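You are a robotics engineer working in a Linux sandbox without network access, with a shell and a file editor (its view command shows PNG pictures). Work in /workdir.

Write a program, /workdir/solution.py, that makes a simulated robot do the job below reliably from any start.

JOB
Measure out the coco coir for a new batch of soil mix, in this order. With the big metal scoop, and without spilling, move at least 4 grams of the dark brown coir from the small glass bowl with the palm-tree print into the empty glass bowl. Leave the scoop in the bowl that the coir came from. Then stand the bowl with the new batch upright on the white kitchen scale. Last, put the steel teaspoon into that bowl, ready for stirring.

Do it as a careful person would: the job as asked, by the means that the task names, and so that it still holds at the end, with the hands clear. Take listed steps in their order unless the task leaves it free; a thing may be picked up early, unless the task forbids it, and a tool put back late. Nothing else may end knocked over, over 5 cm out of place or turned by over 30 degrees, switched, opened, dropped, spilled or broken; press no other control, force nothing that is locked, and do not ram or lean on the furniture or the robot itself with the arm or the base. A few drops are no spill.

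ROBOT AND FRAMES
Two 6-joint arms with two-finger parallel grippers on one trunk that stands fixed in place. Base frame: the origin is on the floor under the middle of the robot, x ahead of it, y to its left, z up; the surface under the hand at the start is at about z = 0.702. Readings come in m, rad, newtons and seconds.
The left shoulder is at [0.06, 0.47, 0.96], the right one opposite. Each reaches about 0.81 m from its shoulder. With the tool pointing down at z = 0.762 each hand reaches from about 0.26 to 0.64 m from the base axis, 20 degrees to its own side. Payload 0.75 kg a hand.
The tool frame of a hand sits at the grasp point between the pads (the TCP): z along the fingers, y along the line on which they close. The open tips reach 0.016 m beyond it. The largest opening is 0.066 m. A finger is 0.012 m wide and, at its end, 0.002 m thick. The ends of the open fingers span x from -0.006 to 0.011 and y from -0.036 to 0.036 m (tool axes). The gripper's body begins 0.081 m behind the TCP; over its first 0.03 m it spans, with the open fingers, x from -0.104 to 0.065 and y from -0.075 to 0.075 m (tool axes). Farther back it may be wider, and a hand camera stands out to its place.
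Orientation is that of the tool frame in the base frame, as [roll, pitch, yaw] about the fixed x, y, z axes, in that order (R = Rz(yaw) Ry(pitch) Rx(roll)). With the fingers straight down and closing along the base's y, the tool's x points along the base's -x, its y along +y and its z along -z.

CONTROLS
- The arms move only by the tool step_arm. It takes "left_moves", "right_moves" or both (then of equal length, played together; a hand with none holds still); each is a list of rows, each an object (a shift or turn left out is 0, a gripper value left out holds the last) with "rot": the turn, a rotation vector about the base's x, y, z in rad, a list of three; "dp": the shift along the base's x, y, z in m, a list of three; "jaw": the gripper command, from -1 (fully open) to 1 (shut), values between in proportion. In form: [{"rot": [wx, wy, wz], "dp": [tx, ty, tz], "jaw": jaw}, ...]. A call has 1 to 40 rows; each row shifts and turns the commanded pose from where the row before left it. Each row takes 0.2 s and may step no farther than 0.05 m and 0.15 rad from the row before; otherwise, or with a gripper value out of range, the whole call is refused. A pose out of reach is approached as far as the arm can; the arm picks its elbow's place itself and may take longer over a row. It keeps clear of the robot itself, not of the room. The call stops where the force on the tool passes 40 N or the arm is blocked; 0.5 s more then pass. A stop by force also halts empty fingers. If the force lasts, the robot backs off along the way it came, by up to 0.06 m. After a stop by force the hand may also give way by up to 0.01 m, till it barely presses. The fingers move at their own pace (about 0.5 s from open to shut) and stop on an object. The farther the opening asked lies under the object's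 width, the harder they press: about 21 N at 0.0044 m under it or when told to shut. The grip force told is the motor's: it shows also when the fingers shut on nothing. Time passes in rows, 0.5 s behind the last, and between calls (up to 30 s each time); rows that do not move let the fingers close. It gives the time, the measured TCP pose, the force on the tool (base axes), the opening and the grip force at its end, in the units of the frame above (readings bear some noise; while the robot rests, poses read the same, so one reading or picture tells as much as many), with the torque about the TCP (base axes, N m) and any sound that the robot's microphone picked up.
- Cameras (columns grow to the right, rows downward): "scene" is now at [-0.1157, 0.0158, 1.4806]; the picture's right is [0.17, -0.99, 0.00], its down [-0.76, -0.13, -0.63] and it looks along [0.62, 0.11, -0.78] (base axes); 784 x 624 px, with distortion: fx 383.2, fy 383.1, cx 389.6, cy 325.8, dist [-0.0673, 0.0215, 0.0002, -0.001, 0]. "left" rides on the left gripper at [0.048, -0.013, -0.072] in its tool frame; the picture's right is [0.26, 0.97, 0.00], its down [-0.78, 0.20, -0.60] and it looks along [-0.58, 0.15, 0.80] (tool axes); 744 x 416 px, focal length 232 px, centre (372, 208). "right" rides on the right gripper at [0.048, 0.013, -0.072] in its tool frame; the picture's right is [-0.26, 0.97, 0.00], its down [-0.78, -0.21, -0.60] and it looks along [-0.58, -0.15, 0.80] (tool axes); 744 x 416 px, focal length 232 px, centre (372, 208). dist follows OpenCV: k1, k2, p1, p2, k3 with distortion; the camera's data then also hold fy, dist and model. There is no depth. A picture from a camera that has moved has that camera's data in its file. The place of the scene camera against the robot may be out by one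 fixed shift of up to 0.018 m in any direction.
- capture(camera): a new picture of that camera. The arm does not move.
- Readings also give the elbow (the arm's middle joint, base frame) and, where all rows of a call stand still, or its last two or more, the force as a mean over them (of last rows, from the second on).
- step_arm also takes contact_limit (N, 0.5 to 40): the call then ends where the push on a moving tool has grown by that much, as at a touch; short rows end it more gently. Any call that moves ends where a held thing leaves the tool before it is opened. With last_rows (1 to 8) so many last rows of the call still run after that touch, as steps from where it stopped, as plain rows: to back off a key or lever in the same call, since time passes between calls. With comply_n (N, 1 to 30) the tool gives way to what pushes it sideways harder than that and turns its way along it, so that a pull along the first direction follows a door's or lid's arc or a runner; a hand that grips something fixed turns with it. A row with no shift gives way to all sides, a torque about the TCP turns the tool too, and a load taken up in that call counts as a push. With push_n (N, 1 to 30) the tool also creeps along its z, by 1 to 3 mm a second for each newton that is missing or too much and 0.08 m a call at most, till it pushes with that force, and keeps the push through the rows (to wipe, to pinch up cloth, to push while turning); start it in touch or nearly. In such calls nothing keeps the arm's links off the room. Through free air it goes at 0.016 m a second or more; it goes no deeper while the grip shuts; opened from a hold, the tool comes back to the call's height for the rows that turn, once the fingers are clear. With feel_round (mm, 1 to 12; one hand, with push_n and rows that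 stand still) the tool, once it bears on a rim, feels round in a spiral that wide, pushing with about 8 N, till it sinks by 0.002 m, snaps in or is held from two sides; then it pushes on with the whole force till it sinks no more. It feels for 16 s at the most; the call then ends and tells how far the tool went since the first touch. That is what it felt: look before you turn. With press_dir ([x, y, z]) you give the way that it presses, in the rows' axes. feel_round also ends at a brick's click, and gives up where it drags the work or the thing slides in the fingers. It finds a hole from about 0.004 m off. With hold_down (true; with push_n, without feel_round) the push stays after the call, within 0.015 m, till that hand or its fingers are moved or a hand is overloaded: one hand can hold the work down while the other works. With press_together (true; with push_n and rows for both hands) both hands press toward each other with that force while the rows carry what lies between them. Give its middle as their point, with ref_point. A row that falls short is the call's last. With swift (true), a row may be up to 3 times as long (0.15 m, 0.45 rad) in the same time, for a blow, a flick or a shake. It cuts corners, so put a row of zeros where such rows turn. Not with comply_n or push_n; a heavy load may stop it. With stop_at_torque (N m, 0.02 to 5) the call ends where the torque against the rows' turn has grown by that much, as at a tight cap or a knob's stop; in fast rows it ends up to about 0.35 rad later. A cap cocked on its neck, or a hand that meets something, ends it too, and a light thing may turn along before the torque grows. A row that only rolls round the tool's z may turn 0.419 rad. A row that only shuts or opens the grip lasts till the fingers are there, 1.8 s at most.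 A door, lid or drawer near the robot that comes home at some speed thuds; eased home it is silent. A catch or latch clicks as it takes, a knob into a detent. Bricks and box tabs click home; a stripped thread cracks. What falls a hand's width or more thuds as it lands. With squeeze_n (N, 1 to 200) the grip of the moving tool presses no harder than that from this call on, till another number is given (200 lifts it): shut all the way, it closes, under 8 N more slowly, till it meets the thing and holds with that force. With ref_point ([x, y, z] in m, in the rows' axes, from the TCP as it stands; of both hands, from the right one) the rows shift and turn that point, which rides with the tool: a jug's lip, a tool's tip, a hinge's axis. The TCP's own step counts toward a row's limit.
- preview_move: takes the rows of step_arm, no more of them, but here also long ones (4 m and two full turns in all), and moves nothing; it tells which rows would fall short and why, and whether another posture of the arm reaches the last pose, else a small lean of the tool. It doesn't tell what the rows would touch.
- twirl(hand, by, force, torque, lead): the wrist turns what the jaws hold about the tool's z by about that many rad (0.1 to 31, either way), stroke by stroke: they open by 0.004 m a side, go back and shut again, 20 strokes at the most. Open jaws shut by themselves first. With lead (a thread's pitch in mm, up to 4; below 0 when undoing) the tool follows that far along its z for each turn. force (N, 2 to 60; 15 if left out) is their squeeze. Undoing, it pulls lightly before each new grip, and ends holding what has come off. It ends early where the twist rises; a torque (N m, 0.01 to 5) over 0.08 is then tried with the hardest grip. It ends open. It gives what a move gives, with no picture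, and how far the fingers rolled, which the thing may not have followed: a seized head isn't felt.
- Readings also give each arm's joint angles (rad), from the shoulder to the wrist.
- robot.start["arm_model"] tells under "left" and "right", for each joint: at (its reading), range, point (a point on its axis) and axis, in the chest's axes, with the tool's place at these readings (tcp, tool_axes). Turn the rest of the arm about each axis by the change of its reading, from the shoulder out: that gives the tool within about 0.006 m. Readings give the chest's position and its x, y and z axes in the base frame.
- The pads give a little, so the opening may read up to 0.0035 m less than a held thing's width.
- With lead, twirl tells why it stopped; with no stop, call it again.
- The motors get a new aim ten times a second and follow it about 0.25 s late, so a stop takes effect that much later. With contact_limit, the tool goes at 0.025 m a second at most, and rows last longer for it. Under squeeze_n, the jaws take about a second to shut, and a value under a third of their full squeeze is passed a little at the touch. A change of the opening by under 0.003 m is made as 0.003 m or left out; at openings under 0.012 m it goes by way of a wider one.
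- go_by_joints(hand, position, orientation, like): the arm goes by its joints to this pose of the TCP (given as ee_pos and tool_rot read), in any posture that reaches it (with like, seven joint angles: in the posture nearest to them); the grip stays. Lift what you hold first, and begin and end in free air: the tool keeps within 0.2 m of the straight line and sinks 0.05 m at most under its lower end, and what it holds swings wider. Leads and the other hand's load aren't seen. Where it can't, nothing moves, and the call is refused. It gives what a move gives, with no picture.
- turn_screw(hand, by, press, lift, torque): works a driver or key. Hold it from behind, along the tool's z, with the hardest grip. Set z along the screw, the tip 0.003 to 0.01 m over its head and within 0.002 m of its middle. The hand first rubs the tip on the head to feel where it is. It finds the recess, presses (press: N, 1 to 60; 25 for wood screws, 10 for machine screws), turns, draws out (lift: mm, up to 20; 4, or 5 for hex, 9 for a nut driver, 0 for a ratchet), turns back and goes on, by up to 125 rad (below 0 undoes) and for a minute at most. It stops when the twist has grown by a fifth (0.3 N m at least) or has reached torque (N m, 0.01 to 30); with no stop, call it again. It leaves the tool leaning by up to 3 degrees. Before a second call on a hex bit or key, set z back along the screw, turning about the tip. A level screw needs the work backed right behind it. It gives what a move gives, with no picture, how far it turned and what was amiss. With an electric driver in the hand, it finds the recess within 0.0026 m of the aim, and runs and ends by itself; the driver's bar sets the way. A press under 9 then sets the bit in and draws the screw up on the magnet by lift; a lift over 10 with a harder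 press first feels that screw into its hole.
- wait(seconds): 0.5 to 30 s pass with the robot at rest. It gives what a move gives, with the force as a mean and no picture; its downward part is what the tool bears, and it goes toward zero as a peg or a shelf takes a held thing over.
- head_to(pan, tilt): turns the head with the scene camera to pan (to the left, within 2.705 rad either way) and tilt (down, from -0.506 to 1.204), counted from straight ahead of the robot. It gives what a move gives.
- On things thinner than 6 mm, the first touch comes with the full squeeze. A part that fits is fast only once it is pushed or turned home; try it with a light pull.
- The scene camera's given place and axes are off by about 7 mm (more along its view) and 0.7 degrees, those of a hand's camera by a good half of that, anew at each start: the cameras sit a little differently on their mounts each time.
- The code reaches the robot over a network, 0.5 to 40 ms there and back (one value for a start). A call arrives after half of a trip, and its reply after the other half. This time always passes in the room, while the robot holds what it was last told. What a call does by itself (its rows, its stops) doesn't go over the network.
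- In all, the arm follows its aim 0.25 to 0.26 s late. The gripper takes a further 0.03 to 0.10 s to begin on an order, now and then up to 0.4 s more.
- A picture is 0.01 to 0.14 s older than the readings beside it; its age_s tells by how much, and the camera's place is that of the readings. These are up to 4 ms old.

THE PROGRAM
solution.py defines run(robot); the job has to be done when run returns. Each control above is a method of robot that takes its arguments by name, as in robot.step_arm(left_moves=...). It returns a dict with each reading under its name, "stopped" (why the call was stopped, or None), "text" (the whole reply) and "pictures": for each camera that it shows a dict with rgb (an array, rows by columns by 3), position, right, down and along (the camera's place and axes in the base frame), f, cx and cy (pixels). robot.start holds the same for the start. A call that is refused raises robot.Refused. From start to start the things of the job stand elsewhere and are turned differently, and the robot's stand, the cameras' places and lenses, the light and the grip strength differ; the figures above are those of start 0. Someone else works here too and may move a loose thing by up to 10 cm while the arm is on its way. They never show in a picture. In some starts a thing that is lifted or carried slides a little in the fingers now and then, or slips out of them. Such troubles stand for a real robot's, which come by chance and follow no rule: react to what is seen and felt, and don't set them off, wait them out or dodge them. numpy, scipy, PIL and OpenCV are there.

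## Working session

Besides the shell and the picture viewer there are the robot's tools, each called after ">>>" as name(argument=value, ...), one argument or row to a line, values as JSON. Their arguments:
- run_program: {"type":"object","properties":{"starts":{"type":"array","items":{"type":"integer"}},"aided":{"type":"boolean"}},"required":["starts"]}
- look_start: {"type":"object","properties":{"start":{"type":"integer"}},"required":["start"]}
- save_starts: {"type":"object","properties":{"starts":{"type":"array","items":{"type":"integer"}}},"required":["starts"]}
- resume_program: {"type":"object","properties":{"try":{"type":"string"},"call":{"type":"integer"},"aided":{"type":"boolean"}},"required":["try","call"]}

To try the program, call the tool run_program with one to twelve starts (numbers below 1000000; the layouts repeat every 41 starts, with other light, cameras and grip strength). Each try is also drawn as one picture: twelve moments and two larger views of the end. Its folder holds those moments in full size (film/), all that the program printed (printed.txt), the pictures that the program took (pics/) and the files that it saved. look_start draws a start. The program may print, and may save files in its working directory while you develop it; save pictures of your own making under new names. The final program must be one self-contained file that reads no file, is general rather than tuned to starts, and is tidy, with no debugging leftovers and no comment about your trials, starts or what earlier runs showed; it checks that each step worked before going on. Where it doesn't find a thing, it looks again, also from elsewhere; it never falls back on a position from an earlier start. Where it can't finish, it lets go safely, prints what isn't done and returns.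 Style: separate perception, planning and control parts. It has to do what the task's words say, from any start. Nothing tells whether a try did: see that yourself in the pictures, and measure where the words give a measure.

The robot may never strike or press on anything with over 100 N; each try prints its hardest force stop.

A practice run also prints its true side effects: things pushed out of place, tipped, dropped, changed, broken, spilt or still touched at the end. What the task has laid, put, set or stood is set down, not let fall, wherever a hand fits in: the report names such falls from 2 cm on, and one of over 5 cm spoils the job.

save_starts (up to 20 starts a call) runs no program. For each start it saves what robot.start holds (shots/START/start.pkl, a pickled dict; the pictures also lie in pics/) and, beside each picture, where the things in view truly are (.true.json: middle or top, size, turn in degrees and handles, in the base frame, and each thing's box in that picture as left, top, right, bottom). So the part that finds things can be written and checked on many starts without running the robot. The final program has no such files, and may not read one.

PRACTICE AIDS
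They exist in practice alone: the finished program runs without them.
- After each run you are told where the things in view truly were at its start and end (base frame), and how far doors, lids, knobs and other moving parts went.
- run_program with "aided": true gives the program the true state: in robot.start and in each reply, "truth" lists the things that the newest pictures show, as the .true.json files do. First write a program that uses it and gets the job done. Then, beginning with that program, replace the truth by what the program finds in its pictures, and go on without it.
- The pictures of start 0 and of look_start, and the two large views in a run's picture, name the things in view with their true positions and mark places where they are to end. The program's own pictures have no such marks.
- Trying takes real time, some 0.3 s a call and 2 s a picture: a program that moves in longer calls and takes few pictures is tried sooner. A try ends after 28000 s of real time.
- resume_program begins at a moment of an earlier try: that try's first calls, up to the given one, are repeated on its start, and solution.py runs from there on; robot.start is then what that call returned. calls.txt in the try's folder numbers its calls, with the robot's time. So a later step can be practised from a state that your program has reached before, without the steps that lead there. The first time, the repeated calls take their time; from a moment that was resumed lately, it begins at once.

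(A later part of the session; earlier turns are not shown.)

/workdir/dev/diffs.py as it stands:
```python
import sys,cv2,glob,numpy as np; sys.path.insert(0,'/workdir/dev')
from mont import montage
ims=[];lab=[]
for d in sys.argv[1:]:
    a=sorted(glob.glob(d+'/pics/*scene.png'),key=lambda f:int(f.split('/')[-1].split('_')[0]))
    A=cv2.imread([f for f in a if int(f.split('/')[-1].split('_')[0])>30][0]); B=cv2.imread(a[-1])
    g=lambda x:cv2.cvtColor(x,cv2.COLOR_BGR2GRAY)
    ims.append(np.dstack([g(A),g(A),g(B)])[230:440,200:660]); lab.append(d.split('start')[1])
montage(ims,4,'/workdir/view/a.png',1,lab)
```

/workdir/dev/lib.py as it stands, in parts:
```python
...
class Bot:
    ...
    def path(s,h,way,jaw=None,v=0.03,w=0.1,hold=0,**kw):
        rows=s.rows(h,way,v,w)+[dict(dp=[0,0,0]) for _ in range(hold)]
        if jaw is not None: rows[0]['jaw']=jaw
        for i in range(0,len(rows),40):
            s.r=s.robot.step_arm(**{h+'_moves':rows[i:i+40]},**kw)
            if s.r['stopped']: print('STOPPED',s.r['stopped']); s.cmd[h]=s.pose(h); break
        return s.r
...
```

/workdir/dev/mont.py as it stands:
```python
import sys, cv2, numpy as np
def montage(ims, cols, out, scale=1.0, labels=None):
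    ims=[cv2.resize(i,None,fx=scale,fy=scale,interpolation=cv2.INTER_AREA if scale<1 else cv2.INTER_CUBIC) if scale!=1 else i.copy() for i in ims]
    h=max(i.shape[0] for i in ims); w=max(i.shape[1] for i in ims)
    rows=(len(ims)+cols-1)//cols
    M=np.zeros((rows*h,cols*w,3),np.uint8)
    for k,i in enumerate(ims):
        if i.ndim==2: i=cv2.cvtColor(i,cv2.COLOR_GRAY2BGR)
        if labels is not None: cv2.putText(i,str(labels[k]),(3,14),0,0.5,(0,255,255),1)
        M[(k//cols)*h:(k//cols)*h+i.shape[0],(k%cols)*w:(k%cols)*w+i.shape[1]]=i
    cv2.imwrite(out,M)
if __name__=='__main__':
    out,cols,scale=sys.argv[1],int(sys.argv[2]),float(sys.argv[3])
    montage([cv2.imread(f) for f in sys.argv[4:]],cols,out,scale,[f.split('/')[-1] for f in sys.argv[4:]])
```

>>> run_program(
  starts=[424,425,426,427,428,429,430,431],
)

```text
start 424: the program ran to its end; ended at 955 s after 470 calls; force stops 0; side effects: none; picture: runs/051_start424/film.png
truly, at the start (base frame, m): flour scoop middle [0.255, -0.361, 0.723], turned 133.0 degrees; small palm-print bowl middle [0.46, -0.22, 0.738], turned -90.0 degrees; medium palm-print bowl middle [0.37, -0.05, 0.742], turned -90.0 degrees; kitchen scale pan top [0.338, 0.14, 0.72], turned -90.0 degrees; teaspoon middle [0.552, -0.054, 0.709], turned -150.0 degrees; kitchen scale middle [0.32, 0.14, 0.711], turned -90.0 degrees; kitchen scale tare button middle [0.234, 0.085, 0.721], slid to -0.0 (shut 0.0, open 0.002); small nursery pot middle [0.495, -0.42, 0.744], turned -90.0 degrees; small flamingo bowl middle [0.61, 0.195, 0.738], turned -35.0 degrees; plain glass tumbler middle [0.515, 0.325, 0.745], turned -20.0 degrees; potted climbing plant middle [0.69, -0.37, 0.815], turned -90.0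 degrees
truly, at the end (base frame, m): flour scoop middle [0.442, -0.267, 0.788], turned -105.0 degrees; small palm-print bowl middle [0.46, -0.22, 0.738], turned -90.0 degrees; medium palm-print bowl middle [0.338, 0.14, 0.76], turned -95.0 degrees; kitchen scale pan top [0.338, 0.14, 0.72], turned -90.0 degrees; teaspoon middle [0.331, 0.154, 0.759], turned -46.0 degrees; small nursery pot middle [0.495, -0.42, 0.744], turned -90.0 degrees; plain glass tumbler middle [0.515, 0.325, 0.745], turned -20.0 degrees; wooden spoon middle [0.25, -0.7, 0.71], turned -90.0 degrees
truly, parts that move: kitchen scale tare button slides from 0 (shut) to 2 (open) mm: -0 at the start, -0 to -0 on the way, -0 at the end

start 425: the program ran to its end; ended at 888 s after 451 calls; force stops 0; side effects: none; picture: runs/051_start425/film.png
truly, at the start (base frame, m): flour scoop middle [0.274, -0.17, 0.723], turned -75.0 degrees; small palm-print bowl middle [0.51, -0.02, 0.738], turned -90.0 degrees; medium palm-print bowl middle [0.42, 0.15, 0.742], turned -90.0 degrees; kitchen scale pan top [0.388, 0.34, 0.72], turned -90.0 degrees; teaspoon middle [0.638, 0.153, 0.709], turned 103.0 degrees; kitchen scale tare button middle [0.284, 0.285, 0.721], slid to -0.0 (shut 0.0, open 0.002); kitchen scale middle [0.37, 0.34, 0.711], turned -90.0 degrees; small nursery pot middle [0.545, -0.22, 0.744], turned -90.0 degrees; potted climbing plant middle [0.74, -0.17, 0.815], turned -90.0 degrees; small flamingo bowl middle [0.66, 0.395, 0.738], turned -35.0 degrees
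truly, at the end (base frame, m): flour scoop middle [0.468, 0.005, 0.787], turned 149.0 degrees; small palm-print bowl middle [0.51, -0.02, 0.738], turned -90.0 degrees; medium palm-print bowl middle [0.39, 0.34, 0.76], turned -95.0 degrees; kitchen scale pan top [0.388, 0.34, 0.72], turned -90.0 degrees; teaspoon middle [0.377, 0.332, 0.759], turned 42.0 degrees; wooden spoon middle [0.3, -0.5, 0.71], turned -90.0 degrees; measuring jug middle [0.55, -0.65, 0.774], turned -70.0 degrees; kitchen scale middle [0.37, 0.34, 0.711], turned -90.0 degrees; plain glass tumbler middle [0.565, 0.525, 0.745], turned -20.0 degrees; kitchen scale tare button middle [0.284, 0.285, 0.721], slid to -0.0 (shut 0.0, open 0.002)
truly, parts that move: kitchen scale tare button slides from 0 (shut) to 2 (open) mm: -0 at the start, -0 to -0 on the way, -0 at the end; left table drawer slides from 0 (shut) to 300 (open) mm: 0 at the start, 0 to 0 on the way, 0 at the end

start 426: the program ran to its end; ended at 723 s after 370 calls; force stops 0; side effects: none; picture: runs/051_start426/film.png
truly, at the start (base frame, m): flour scoop middle [0.25, -0.205, 0.723], turned -160.0 degrees; small palm-print bowl middle [0.46, -0.17, 0.738], turned -90.0 degrees; medium palm-print bowl middle [0.37, 0.0, 0.742], turned -90.0 degrees; kitchen scale pan top [0.338, 0.19, 0.72], turned -90.0 degrees; teaspoon middle [0.579, 0.058, 0.709], turned -86.0 degrees; kitchen scale tare button middle [0.234, 0.135, 0.721], slid to -0.0 (shut 0.0, open 0.002); kitchen scale middle [0.32, 0.19, 0.711], turned -90.0 degrees; small nursery pot middle [0.495, -0.37, 0.744], turned -90.0 degrees; small flamingo bowl middle [0.61, 0.245, 0.738], turned -35.0 degrees; potted climbing plant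 middle [0.69, -0.32, 0.815], turned -90.0 degrees; plain glass tumbler middle [0.515, 0.375, 0.745], turned -20.0 degrees
truly, at the end (base frame, m): flour scoop middle [0.437, -0.212, 0.787], turned -118.0 degrees; small palm-print bowl middle [0.46, -0.17, 0.738], turned -90.0 degrees; medium palm-print bowl middle [0.34, 0.189, 0.76], turned -93.0 degrees; kitchen scale pan top [0.338, 0.19, 0.72], turned -90.0 degrees; teaspoon middle [0.328, 0.196, 0.758], turned -25.0 degrees; small nursery pot middle [0.495, -0.37, 0.744], turned -90.0 degrees; wooden spoon middle [0.25, -0.65, 0.71], turned -90.0 degrees; plain glass tumbler middle [0.515, 0.375, 0.745], turned -20.0 degrees; measuring jug middle [0.5, -0.8, 0.774], turned -70.0 degrees
truly, parts that move: kitchen scale tare button slides from 0 (shut) to 2 (open) mm: -0 at the start, -0 to -0 on the way, -0 at the end

start 427: the program ran to its end; ended at 781 s after 378 calls; force stops 0; side effects: none; picture: runs/051_start427/film.png
truly, at the start (base frame, m): flour scoop middle [0.295, -0.2, 0.723], turned 81.0 degrees; small palm-print bowl middle [0.478, -0.158, 0.738], turned 9.0 degrees; medium palm-print bowl middle [0.42, 0.05, 0.742], turned -90.0 degrees; kitchen scale pan top [0.388, 0.24, 0.72], turned -90.0 degrees; teaspoon middle [0.606, 0.16, 0.709], turned -176.0 degrees; kitchen scale middle [0.37, 0.24, 0.711], turned -90.0 degrees; kitchen scale tare button middle [0.284, 0.185, 0.721], slid to -0.0 (shut 0.0, open 0.002); plain glass tumbler middle [0.565, 0.425, 0.745], turned -20.0 degrees; small flamingo bowl middle [0.66, 0.295, 0.738], turned -35.0 degrees
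truly, at the end (base frame, m): flour scoop middle [0.432, -0.141, 0.788], turned 164.0 degrees; small palm-print bowl middle [0.478, -0.158, 0.738], turned 9.0 degrees; medium palm-print bowl middle [0.386, 0.239, 0.76], turned -94.0 degrees; kitchen scale pan top [0.388, 0.24, 0.72], turned -90.0 degrees; teaspoon middle [0.358, 0.229, 0.769], turned 4.0 degrees; wooden spoon middle [0.3, -0.6, 0.71], turned -90.0 degrees; plain glass tumbler middle [0.565, 0.425, 0.745], turned -20.0 degrees; measuring jug middle [0.55, -0.75, 0.774], turned -70.0 degrees; small nursery pot middle [0.545, -0.32, 0.744], turned -90.0 degrees
truly, parts that move: kitchen scale tare button slides from 0 (shut) to 2 (open) mm: -0 at the start, -0 to -0 on the way, -0 at the end; left table drawer slides from 0 (shut) to 300 (open) mm: 0 at the start, 0 to 0 on the way, 0 at the end

start 428: the program ran to its end; ended at 745 s after 368 calls; force stops 0; side effects: none; picture: runs/051_start428/film.png
truly, at the start (base frame, m): flour scoop middle [0.245, -0.155, 0.723], turned 17.0 degrees; small palm-print bowl middle [0.46, -0.07, 0.738], turned -90.0 degrees; medium palm-print bowl middle [0.37, 0.1, 0.742], turned -90.0 degrees; kitchen scale pan top [0.338, 0.29, 0.72], turned -90.0 degrees; teaspoon middle [0.583, 0.159, 0.709], turned 27.0 degrees; kitchen scale tare button middle [0.234, 0.235, 0.721], slid to -0.0 (shut 0.0, open 0.002); kitchen scale middle [0.32, 0.29, 0.711], turned -90.0 degrees; small nursery pot middle [0.495, -0.27, 0.744], turned -90.0 degrees; potted climbing plant middle [0.69, -0.22, 0.815], turned -90.0 degrees
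truly, at the end (base frame, m): flour scoop middle [0.41, -0.051, 0.79], turned 165.0 degrees; small palm-print bowl middle [0.46, -0.07, 0.738], turned -90.0 degrees; medium palm-print bowl middle [0.338, 0.29, 0.76], turned -90.0 degrees; kitchen scale pan top [0.338, 0.29, 0.72], turned -90.0 degrees; teaspoon middle [0.326, 0.301, 0.76], turned -14.0 degrees; wooden spoon middle [0.25, -0.55, 0.71], turned -90.0 degrees; plain glass tumbler middle [0.515, 0.475, 0.745], turned -20.0 degrees; measuring jug middle [0.5, -0.7, 0.774], turned -70.0 degrees; kitchen scale middle [0.32, 0.29, 0.711], turned -90.0 degrees; small nursery pot middle [0.495, -0.27, 0.744], turned -90.0 degrees
truly, parts that move: kitchen scale tare button slides from 0 (shut) to 2 (open) mm: -0 at the start, -0 to -0 on the way, -0 at the end; plant mister bottle trigger turns from 0 (shut) to 20 (open) degrees: -0 at the start, -0 to -0 on the way, -0 at the end
Setback: the scoop isn't where it was.

start 429: the program ran to its end; ended at 1054 s after 510 calls; force stops 0; side effects: none; picture: runs/051_start429/film.png
truly, at the start (base frame, m): flour scoop middle [0.237, -0.232, 0.723], turned 45.0 degrees; small palm-print bowl middle [0.46, -0.17, 0.738], turned -90.0 degrees; medium palm-print bowl middle [0.37, 0.0, 0.742], turned -90.0 degrees; kitchen scale pan top [0.338, 0.19, 0.72], turned -90.0 degrees; teaspoon middle [0.566, 0.044, 0.709], turned 120.0 degrees; kitchen scale tare button middle [0.234, 0.135, 0.721], slid to -0.0 (shut 0.0, open 0.002); kitchen scale middle [0.32, 0.19, 0.711], turned -90.0 degrees; small nursery pot middle [0.495, -0.37, 0.744], turned -90.0 degrees; potted climbing plant middle [0.69, -0.32, 0.815], turned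 -90.0 degrees; small flamingo bowl middle [0.61, 0.245, 0.738], turned -35.0 degrees; plain glass tumbler middle [0.515, 0.375, 0.745], turned -20.0 degrees
truly, at the end (base frame, m): flour scoop middle [0.427, -0.131, 0.788], turned 135.0 degrees; small palm-print bowl middle [0.46, -0.171, 0.738], turned -90.0 degrees; medium palm-print bowl middle [0.335, 0.185, 0.76], turned -92.0 degrees; kitchen scale pan top [0.338, 0.19, 0.72], turned -90.0 degrees; teaspoon middle [0.323, 0.194, 0.76], turned 7.0 degrees; small nursery pot middle [0.495, -0.37, 0.744], turned -90.0 degrees; wooden spoon middle [0.25, -0.65, 0.71], turned -90.0 degrees; plain glass tumbler middle [0.515, 0.375, 0.745], turned -20.0 degrees; measuring jug middle [0.5, -0.8, 0.774], turned -70.0 degrees
truly, parts that move: kitchen scale tare button slides from 0 (shut) to 2 (open) mm: -0 at the start, -0 to -0 on the way, -0 at the end
Setback: the scoop has come loose in the fingers.
Setback: the left arm stopped: stopped in row 12 (left hand): the held thing left the tool; the commanded pose is now the measured one.
Setback: the teaspoon isn't where it was.

start 430: the program ran to its end; ended at 709 s after 359 calls; force stops 0; side effects: none; picture: runs/051_start430/film.png
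truly, at the start (base frame, m): flour scoop middle [0.281, -0.253, 0.723], turned -136.0 degrees; small palm-print bowl middle [0.473, -0.173, 0.738], turned 177.0 degrees; medium palm-print bowl middle [0.42, 0.05, 0.742], turned -90.0 degrees; kitchen scale pan top [0.388, 0.24, 0.72], turned -90.0 degrees; teaspoon middle [0.53, 0.15, 0.709], turned -90.0 degrees; kitchen scale tare button middle [0.284, 0.185, 0.721], slid to -0.0 (shut 0.0, open 0.002); kitchen scale middle [0.37, 0.24, 0.711], turned -90.0 degrees; small nursery pot middle [0.545, -0.32, 0.744], turned -90.0 degrees
truly, at the end (base frame, m): flour scoop middle [0.426, -0.15, 0.789], turned 156.0 degrees; small palm-print bowl middle [0.473, -0.173, 0.738], turned 177.0 degrees; medium palm-print bowl middle [0.389, 0.24, 0.76], turned -94.0 degrees; kitchen scale pan top [0.388, 0.24, 0.72], turned -90.0 degrees; teaspoon middle [0.412, 0.225, 0.769], turned 137.0 degrees; wooden spoon middle [0.3, -0.6, 0.71], turned -90.0 degrees; plain glass tumbler middle [0.565, 0.425, 0.745], turned -20.0 degrees; measuring jug middle [0.55, -0.75, 0.774], turned -70.0 degrees; small nursery pot middle [0.545, -0.32, 0.744], turned -90.0 degrees
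truly, parts that move: kitchen scale tare button slides from 0 (shut) to 2 (open) mm: -0 at the start, -0 to -0 on the way, -0 at the end; right table drawer slides from 0 (shut) to 300 (open) mm: 0 at the start, 0 to 0 on the way, 0 at the end
Setback: the right arm stopped: stopped in row 10 (right hand): the held thing left the tool; the commanded pose is now the measured one.
Setback: the teaspoon isn't in the fingers.

start 431: the program ran to its end; ended at 610 s after 299 calls; force stops 0; side effects: none; picture: runs/051_start431/film.png
truly, at the start (base frame, m): flour scoop middle [0.25, -0.157, 0.723], turned -4.0 degrees; small palm-print bowl middle [0.46, -0.07, 0.738], turned -90.0 degrees; medium palm-print bowl middle [0.37, 0.1, 0.742], turned -90.0 degrees; kitchen scale pan top [0.338, 0.29, 0.72], turned -90.0 degrees; teaspoon middle [0.581, 0.134, 0.709], turned 22.0 degrees; kitchen scale tare button middle [0.234, 0.235, 0.721], slid to -0.0 (shut 0.0, open 0.002); kitchen scale middle [0.32, 0.29, 0.711], turned -90.0 degrees; small nursery pot middle [0.495, -0.27, 0.744], turned -90.0 degrees; potted climbing plant middle [0.69, -0.22, 0.815], turned -90.0 degrees
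truly, at the end (base frame, m): flour scoop middle [0.412, -0.085, 0.789], turned -164.0 degrees; small palm-print bowl middle [0.46, -0.07, 0.738], turned -90.0 degrees; medium palm-print bowl middle [0.336, 0.291, 0.76], turned -96.0 degrees; kitchen scale pan top [0.338, 0.29, 0.72], turned -90.0 degrees; teaspoon middle [0.327, 0.319, 0.77], turned -74.0 degrees; wooden spoon middle [0.25, -0.55, 0.71], turned -90.0 degrees; plain glass tumbler middle [0.515, 0.475, 0.745], turned -20.0 degrees; measuring jug middle [0.5, -0.7, 0.774], turned -70.0 degrees; kitchen scale middle [0.32, 0.29, 0.711], turned -90.0 degrees; small nursery pot middle [0.495, -0.27, 0.744], turned -90.0 degrees
truly, parts that move: kitchen scale tare button slides from 0 (shut) to 2 (open) mm: -0 at the start, -0 to -0 on the way, -0 at the end
Setback: the teaspoon isn't where it was.
```

```bash
cd /workdir; python3 dev/disp3.py 051 424:.338,.14 425:.388,.34 426:.338,.19 427:.388,.24 428:.338,.29 429:.338,.19 430:.388,.24 431:.338,.29; cp view/a.png view/b.png; python3 dev/diffs.py runs/051_*
```

```text
(no output)
```

View /workdir/view/b.png

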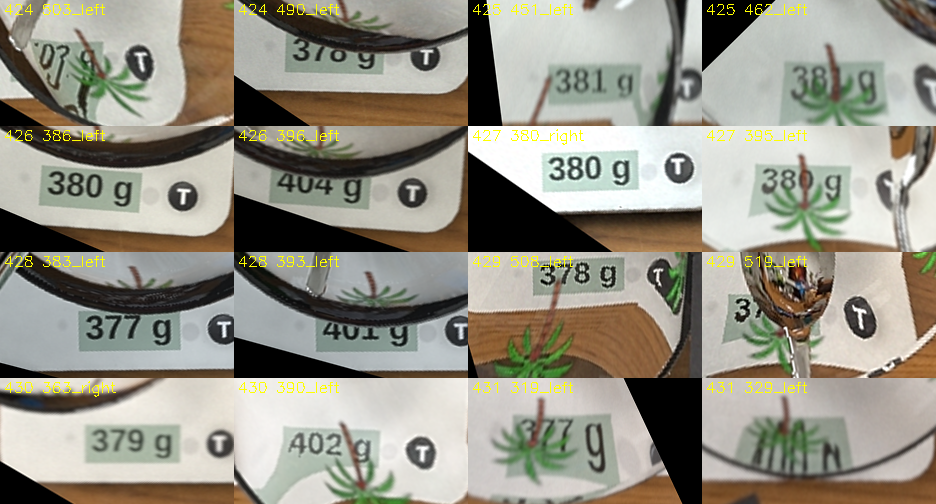

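View /workdir/view/a.png

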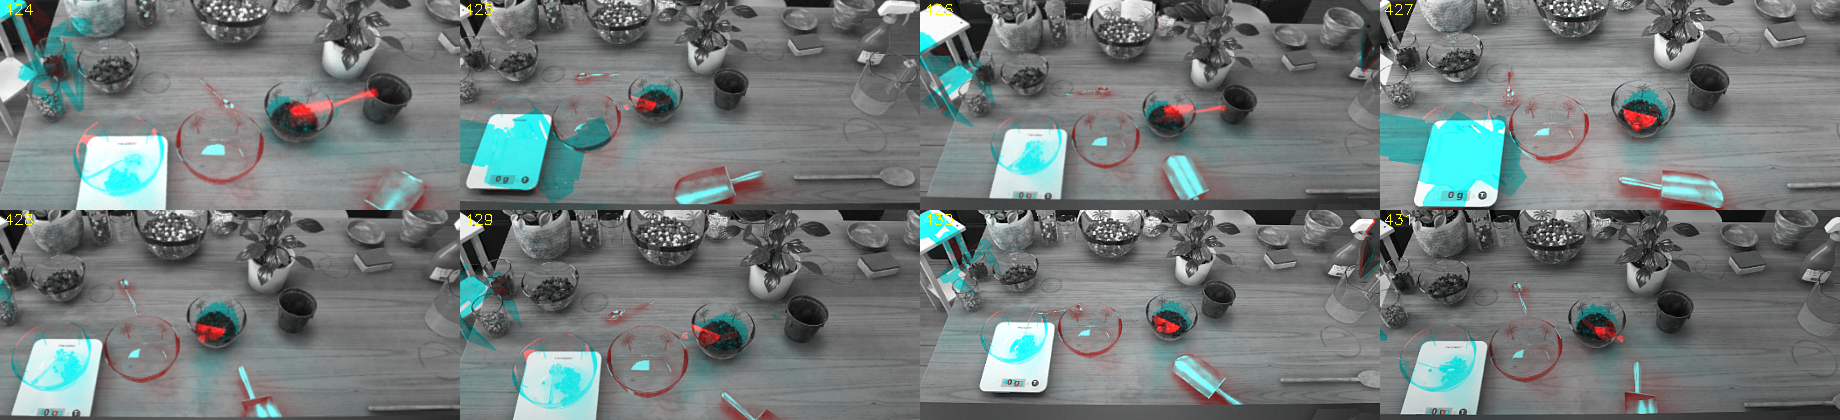

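>>> run_program(
  starts=[432,433,434,435,436,437,438,439],
)

```text
start 432: the program ran to its end; ended at 913 s after 450 calls; force stops 0; side effects: none; picture: runs/052_start432/film.png
truly, at the start (base frame, m): flour scoop middle [0.309, -0.176, 0.723], turned 78.0 degrees; small palm-print bowl middle [0.51, -0.02, 0.738], turned -90.0 degrees; medium palm-print bowl middle [0.42, 0.15, 0.742], turned -90.0 degrees; kitchen scale pan top [0.388, 0.34, 0.72], turned -90.0 degrees; teaspoon middle [0.622, 0.16, 0.709], turned 56.0 degrees; small nursery pot middle [0.545, -0.22, 0.744], turned -90.0 degrees; kitchen scale tare button middle [0.284, 0.285, 0.721], slid to -0.0 (shut 0.0, open 0.002); kitchen scale middle [0.37, 0.34, 0.711], turned -90.0 degrees; potted climbing plant middle [0.74, -0.17, 0.815], turned -90.0 degrees
truly, at the end (base frame, m): flour scoop middle [0.467, 0.006, 0.789], turned 149.0 degrees; small palm-print bowl middle [0.51, -0.02, 0.738], turned -90.0 degrees; medium palm-print bowl middle [0.387, 0.341, 0.76], turned -92.0 degrees; kitchen scale pan top [0.388, 0.34, 0.72], turned -90.0 degrees; teaspoon middle [0.377, 0.351, 0.759], turned -48.0 degrees; wooden spoon middle [0.3, -0.5, 0.71], turned -90.0 degrees; kitchen scale middle [0.37, 0.34, 0.711], turned -90.0 degrees; measuring jug middle [0.55, -0.65, 0.774], turned -70.0 degrees; plain glass tumbler middle [0.565, 0.525, 0.745], turned -20.0 degrees; kitchen scale tare button middle [0.284, 0.285, 0.721], slid to -0.0 (shut 0.0, open 0.002)
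truly, parts that move: kitchen scale tare button slides from 0 (shut) to 2 (open) mm: -0 at the start, -0 to -0 on the way, -0 at the end; plant mister bottle trigger turns from 0 (shut) to 20 (open) degrees: -0 at the start, -0 to -0 on the way, -0 at the end
Setback: the scoop isn't where it was.

start 433: the program ran to its end; ended at 579 s after 306 calls; force stops 0; side effects: none; picture: runs/052_start433/film.png
truly, at the start (base frame, m): flour scoop middle [0.26, -0.18, 0.723], turned 67.0 degrees; small palm-print bowl middle [0.46, -0.07, 0.738], turned -90.0 degrees; medium palm-print bowl middle [0.37, 0.1, 0.742], turned -90.0 degrees; kitchen scale pan top [0.338, 0.29, 0.72], turned -90.0 degrees; teaspoon middle [0.543, 0.098, 0.709], turned -45.0 degrees; kitchen scale tare button middle [0.234, 0.235, 0.721], slid to -0.0 (shut 0.0, open 0.002); kitchen scale middle [0.32, 0.29, 0.711], turned -90.0 degrees; small flamingo bowl middle [0.61, 0.345, 0.738], turned -35.0 degrees; small nursery pot middle [0.495, -0.27, 0.744], turned -90.0 degrees
truly, at the end (base frame, m): flour scoop middle [0.41, -0.053, 0.79], turned 164.0 degrees; small palm-print bowl middle [0.46, -0.07, 0.738], turned -90.0 degrees; medium palm-print bowl middle [0.339, 0.291, 0.76], turned -92.0 degrees; kitchen scale pan top [0.338, 0.29, 0.72], turned -90.0 degrees; teaspoon middle [0.325, 0.29, 0.76], turned -32.0 degrees; wooden spoon middle [0.25, -0.55, 0.71], turned -90.0 degrees; plain glass tumbler middle [0.515, 0.475, 0.745], turned -20.0 degrees; measuring jug middle [0.5, -0.7, 0.774], turned -70.0 degrees; kitchen scale middle [0.32, 0.29, 0.711], turned -90.0 degrees; small nursery pot middle [0.495, -0.27, 0.744], turned -90.0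 degrees
truly, parts that move: kitchen scale tare button slides from 0 (shut) to 2 (open) mm: -0 at the start, -0 to -0 on the way, -0 at the end

start 434: the program ran to its end; ended at 957 s after 442 calls; force stops 0; side effects: none; picture: runs/052_start434/film.png
truly, at the start (base frame, m): flour scoop middle [0.26, -0.163, 0.723], turned 77.0 degrees; small palm-print bowl middle [0.46, -0.12, 0.738], turned -90.0 degrees; medium palm-print bowl middle [0.321, 0.056, 0.742], turned 91.0 degrees; kitchen scale pan top [0.338, 0.24, 0.72], turned -90.0 degrees; teaspoon middle [0.555, 0.108, 0.709], turned -69.0 degrees; kitchen scale middle [0.32, 0.24, 0.711], turned -90.0 degrees; kitchen scale tare button middle [0.234, 0.185, 0.721], slid to -0.0 (shut 0.0, open 0.002); small flamingo bowl middle [0.61, 0.295, 0.738], turned -35.0 degrees; plain glass tumbler middle [0.515, 0.425, 0.745], turned -20.0 degrees; small nursery pot middle [0.495, -0.32, 0.744], turned -90.0 degrees; palm-print tumbler middle [0.64, 0.435, 0.745], turned 0.0 degrees; potted climbing plant middle [0.69, -0.27, 0.815], turned -90.0 degrees
truly, at the end (base frame, m): flour scoop middle [0.439, -0.166, 0.787], turned -105.0 degrees; small palm-print bowl middle [0.46, -0.12, 0.738], turned -90.0 degrees; medium palm-print bowl middle [0.337, 0.24, 0.76], turned 87.0 degrees; kitchen scale pan top [0.338, 0.24, 0.72], turned -90.0 degrees; teaspoon middle [0.329, 0.246, 0.76], turned -31.0 degrees; wooden spoon middle [0.25, -0.6, 0.71], turned -90.0 degrees; plain glass tumbler middle [0.515, 0.425, 0.745], turned -20.0 degrees; measuring jug middle [0.5, -0.75, 0.774], turned -70.0 degrees; small nursery pot middle [0.495, -0.32, 0.744], turned -90.0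 degrees; kitchen scale middle [0.32, 0.24, 0.711], turned -90.0 degrees
truly, parts that move: kitchen scale tare button slides from 0 (shut) to 2 (open) mm: -0 at the start, -0 to -0 on the way, -0 at the end

start 435: the program ran to its end; ended at 960 s after 470 calls; force stops 0; side effects: none; picture: runs/052_start435/film.png
truly, at the start (base frame, m): flour scoop middle [0.305, -0.331, 0.723], turned -79.0 degrees; small palm-print bowl middle [0.46, -0.17, 0.738], turned -90.0 degrees; medium palm-print bowl middle [0.37, 0.0, 0.742], turned -90.0 degrees; kitchen scale pan top [0.338, 0.19, 0.72], turned -90.0 degrees; teaspoon middle [0.537, -0.013, 0.709], turned 134.0 degrees; kitchen scale tare button middle [0.234, 0.135, 0.721], slid to -0.0 (shut 0.0, open 0.002); kitchen scale middle [0.32, 0.19, 0.711], turned -90.0 degrees; small nursery pot middle [0.495, -0.37, 0.744], turned -90.0 degrees
truly, at the end (base frame, m): flour scoop middle [0.449, -0.222, 0.791], turned -103.0 degrees; small palm-print bowl middle [0.46, -0.17, 0.738], turned -90.0 degrees; medium palm-print bowl middle [0.337, 0.191, 0.76], turned -94.0 degrees; kitchen scale pan top [0.338, 0.19, 0.72], turned -90.0 degrees; teaspoon middle [0.338, 0.2, 0.759], turned -94.0 degrees; small nursery pot middle [0.495, -0.37, 0.744], turned -90.0 degrees; wooden spoon middle [0.25, -0.65, 0.71], turned -90.0 degrees; plain glass tumbler middle [0.515, 0.375, 0.745], turned -20.0 degrees; measuring jug middle [0.5, -0.8, 0.774], turned -70.0 degrees
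truly, parts that move: kitchen scale tare button slides from 0 (shut) to 2 (open) mm: -0 at the start, -0 to -0 on the way, -0 at the end
Setback: the teaspoon isn't where it was.

start 436: the program ran to its end; ended at 1027 s after 484 calls; force stops 0; side effects: none; picture: runs/052_start436/film.png
truly, at the start (base frame, m): flour scoop middle [0.239, -0.275, 0.723], turned -94.0 degrees; small palm-print bowl middle [0.469, -0.243, 0.738], turned -99.0 degrees; medium palm-print bowl middle [0.42, -0.05, 0.742], turned -90.0 degrees; kitchen scale pan top [0.388, 0.14, 0.72], turned -90.0 degrees; teaspoon middle [0.568, -0.024, 0.709], turned -118.0 degrees; kitchen scale tare button middle [0.284, 0.085, 0.721], slid to -0.0 (shut 0.0, open 0.002); kitchen scale middle [0.37, 0.14, 0.711], turned -90.0 degrees; small nursery pot middle [0.545, -0.42, 0.744], turned -90.0 degrees; potted climbing plant middle [0.74, -0.37, 0.815], turned -90.0 degrees; small flamingo bowl middle [0.66, 0.195, 0.738], turned -35.0 degrees; plain glass tumbler middle [0.565, 0.325, 0.745], turned -20.0 degrees
truly, at the end (base frame, m): flour scoop middle [0.42, -0.228, 0.789], turned 166.0 degrees; small palm-print bowl middle [0.469, -0.243, 0.738], turned -99.0 degrees; medium palm-print bowl middle [0.386, 0.141, 0.76], turned -95.0 degrees; kitchen scale pan top [0.388, 0.14, 0.72], turned -90.0 degrees; teaspoon middle [0.39, 0.151, 0.76], turned -92.0 degrees; small nursery pot middle [0.545, -0.42, 0.744], turned -90.0 degrees; wooden spoon middle [0.3, -0.7, 0.71], turned -90.0 degrees
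truly, parts that move: kitchen scale tare button slides from 0 (shut) to 2 (open) mm: -0 at the start, -0 to -0 on the way, -0 at the end
Setback: the teaspoon isn't where it was.

start 437: the program ran to its end; ended at 745 s after 374 calls; force stops 0; side effects: none; picture: runs/052_start437/film.png
truly, at the start (base frame, m): flour scoop middle [0.318, -0.253, 0.723], turned -114.0 degrees; small palm-print bowl middle [0.51, -0.12, 0.738], turned -90.0 degrees; medium palm-print bowl middle [0.42, 0.05, 0.742], turned -90.0 degrees; kitchen scale pan top [0.388, 0.24, 0.72], turned -90.0 degrees; teaspoon middle [0.582, 0.085, 0.709], turned 144.0 degrees; kitchen scale middle [0.37, 0.24, 0.711], turned -90.0 degrees; kitchen scale tare button middle [0.284, 0.185, 0.721], slid to -0.0 (shut 0.0, open 0.002); small flamingo bowl middle [0.66, 0.295, 0.738], turned -35.0 degrees; plain glass tumbler middle [0.565, 0.425, 0.745], turned -20.0 degrees; small nursery pot middle [0.545, -0.32, 0.744], turned -90.0 degrees
truly, at the end (base frame, m): flour scoop middle [0.46, -0.114, 0.787], turned 180.0 degrees; small palm-print bowl middle [0.51, -0.12, 0.738], turned -90.0 degrees; medium palm-print bowl middle [0.387, 0.239, 0.76], turned -94.0 degrees; kitchen scale pan top [0.388, 0.24, 0.72], turned -90.0 degrees; teaspoon middle [0.374, 0.239, 0.76], turned 23.0 degrees; wooden spoon middle [0.3, -0.6, 0.71], turned -90.0 degrees; plain glass tumbler middle [0.565, 0.425, 0.745], turned -20.0 degrees; measuring jug middle [0.55, -0.75, 0.774], turned -70.0 degrees; small nursery pot middle [0.545, -0.32, 0.744], turned -90.0 degrees; kitchen scale middle [0.37, 0.24, 0.711], turned -90.0 degrees
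truly, parts that move: kitchen scale tare button slides from 0 (shut) to 2 (open) mm: -0 at the start, -0 to -0 on the way, -0 at the end

start 438: the program ran to its end; ended at 698 s after 343 calls; force stops 0; side effects: none; picture: runs/052_start438/film.png
truly, at the start (base frame, m): flour scoop middle [0.25, -0.258, 0.723], turned 162.0 degrees; small palm-print bowl middle [0.46, -0.17, 0.738], turned -90.0 degrees; medium palm-print bowl middle [0.37, 0.0, 0.742], turned -90.0 degrees; kitchen scale pan top [0.338, 0.19, 0.72], turned -90.0 degrees; teaspoon middle [0.582, 0.063, 0.709], turned -159.0 degrees; kitchen scale tare button middle [0.234, 0.135, 0.721], slid to -0.0 (shut 0.0, open 0.002); kitchen scale middle [0.32, 0.19, 0.711], turned -90.0 degrees; small nursery pot middle [0.495, -0.37, 0.744], turned -90.0 degrees
truly, at the end (base frame, m): flour scoop middle [0.445, -0.219, 0.789], turned -106.0 degrees; small palm-print bowl middle [0.46, -0.17, 0.738], turned -90.0 degrees; medium palm-print bowl middle [0.339, 0.187, 0.76], turned -92.0 degrees; kitchen scale pan top [0.338, 0.19, 0.72], turned -90.0 degrees; teaspoon middle [0.327, 0.187, 0.759], turned -3.0 degrees; small nursery pot middle [0.495, -0.37, 0.744], turned -90.0 degrees; wooden spoon middle [0.25, -0.65, 0.71], turned -90.0 degrees; plain glass tumbler middle [0.515, 0.375, 0.745], turned -20.0 degrees
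truly, parts that move: kitchen scale tare button slides from 0 (shut) to 2 (open) mm: -0 at the start, -0 to -0 on the way, -0 at the end

start 439: the program ran to its end; ended at 666 s after 333 calls; force stops 0; side effects: none; picture: runs/052_start439/film.png
truly, at the start (base frame, m): flour scoop middle [0.264, -0.185, 0.723], turned 99.0 degrees; small palm-print bowl middle [0.51, -0.17, 0.738], turned -90.0 degrees; medium palm-print bowl middle [0.42, 0.0, 0.742], turned -90.0 degrees; kitchen scale pan top [0.388, 0.19, 0.72], turned -90.0 degrees; teaspoon middle [0.58, -0.019, 0.709], turned -124.0 degrees; kitchen scale tare button middle [0.284, 0.135, 0.721], slid to -0.0 (shut 0.0, open 0.002); kitchen scale middle [0.37, 0.19, 0.711], turned -90.0 degrees
truly, at the end (base frame, m): flour scoop middle [0.499, -0.22, 0.79], turned -102.0 degrees; small palm-print bowl middle [0.51, -0.17, 0.738], turned -90.0 degrees; medium palm-print bowl middle [0.389, 0.191, 0.76], turned -98.0 degrees; kitchen scale pan top [0.388, 0.19, 0.72], turned -90.0 degrees; teaspoon middle [0.378, 0.2, 0.759], turned -27.0 degrees; wooden spoon middle [0.3, -0.65, 0.71], turned -90.0 degrees; small nursery pot middle [0.545, -0.37, 0.744], turned -90.0 degrees; plain glass tumbler middle [0.565, 0.375, 0.745], turned -20.0 degrees
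truly, parts that move: kitchen scale tare button slides from 0 (shut) to 2 (open) mm: -0 at the start, -0 to -0 on the way, -0 at the end; left table drawer slides from 0 (shut) to 300 (open) mm: 0 at the start, 0 to 0 on the way, 0 at the end
Setback: the scoop isn't where it was.
```

```bash
cd /workdir; python3 dev/disp3.py 052 432:.388,.34 433:.338,.29 434:.338,.24 435:.338,.19 436:.388,.14 437:.388,.24 438:.338,.19 439:.388,.19; cp view/a.png view/b.png; python3 dev/diffs.py runs/052_*
```

```text
(no output)
```

View /workdir/view/b.png

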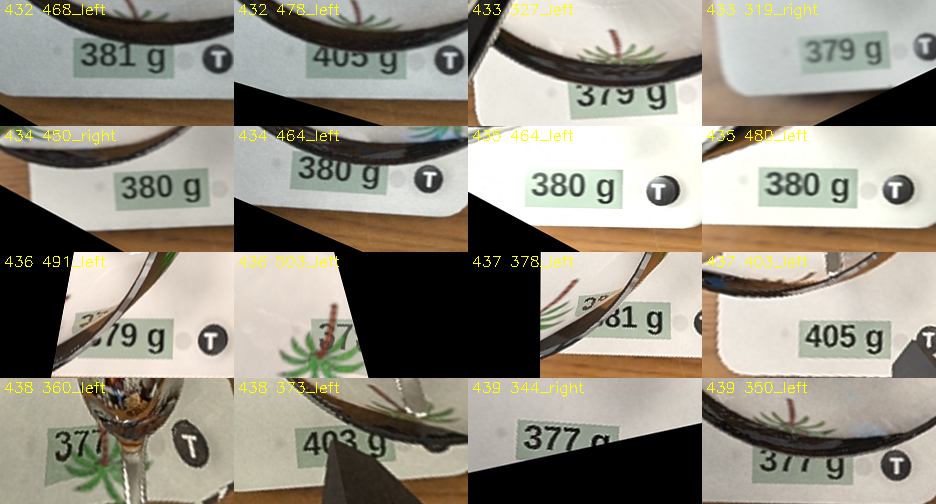

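View /workdir/view/a.png

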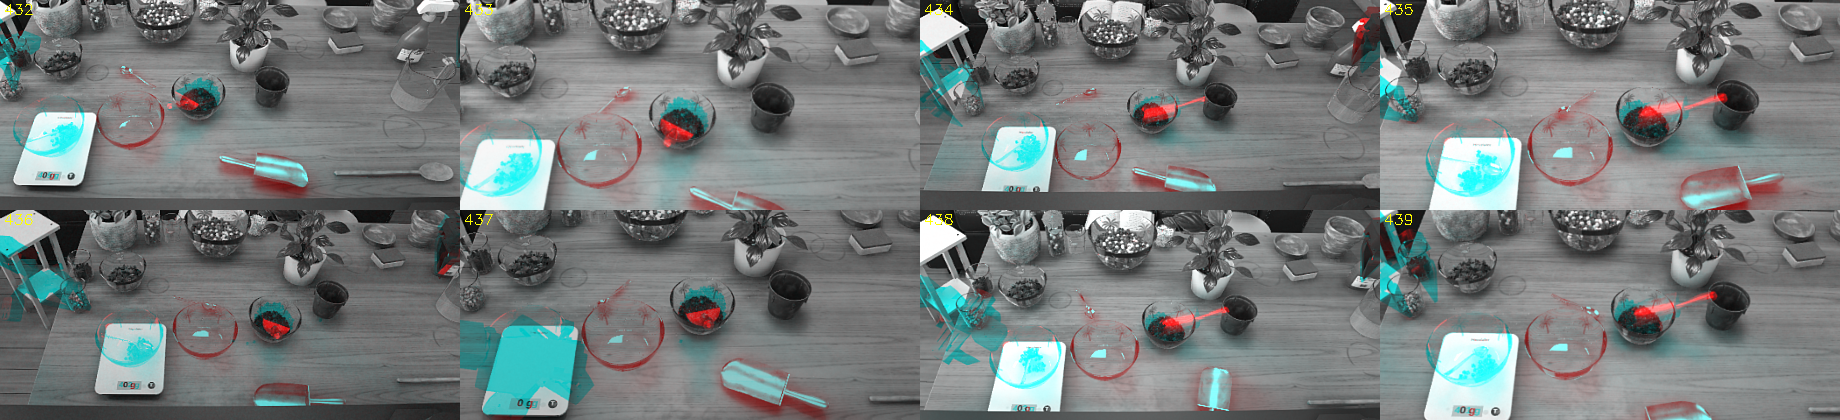

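```bash
cd /workdir; for s in 429 430; do grep -n -i "stop\|left the" runs/051_start$s/calls.txt | head -5; tail -1 runs/051_start$s/calls.txt; done; python3 - <<'E'
import sys,cv2,glob; sys.path.insert(0,'dev')
from mont import montage
ims=[];lab=[]
for s in (429,430):
    fs=sorted(glob.glob(f'runs/051_start{s}/pics/*scene.png'))[1:]
    fs=fs[-16:] if s==429 else fs
    for f in fs: ims.append(cv2.imread(f)[240:460,200:620]); lab.append(f'{s} '+f.split('/')[-1][:3])
montage(ims,7,'view/a.png',0.66,lab)
E
```

```text
510 1054.0 s step_arm
359 708.7 s step_arm
```

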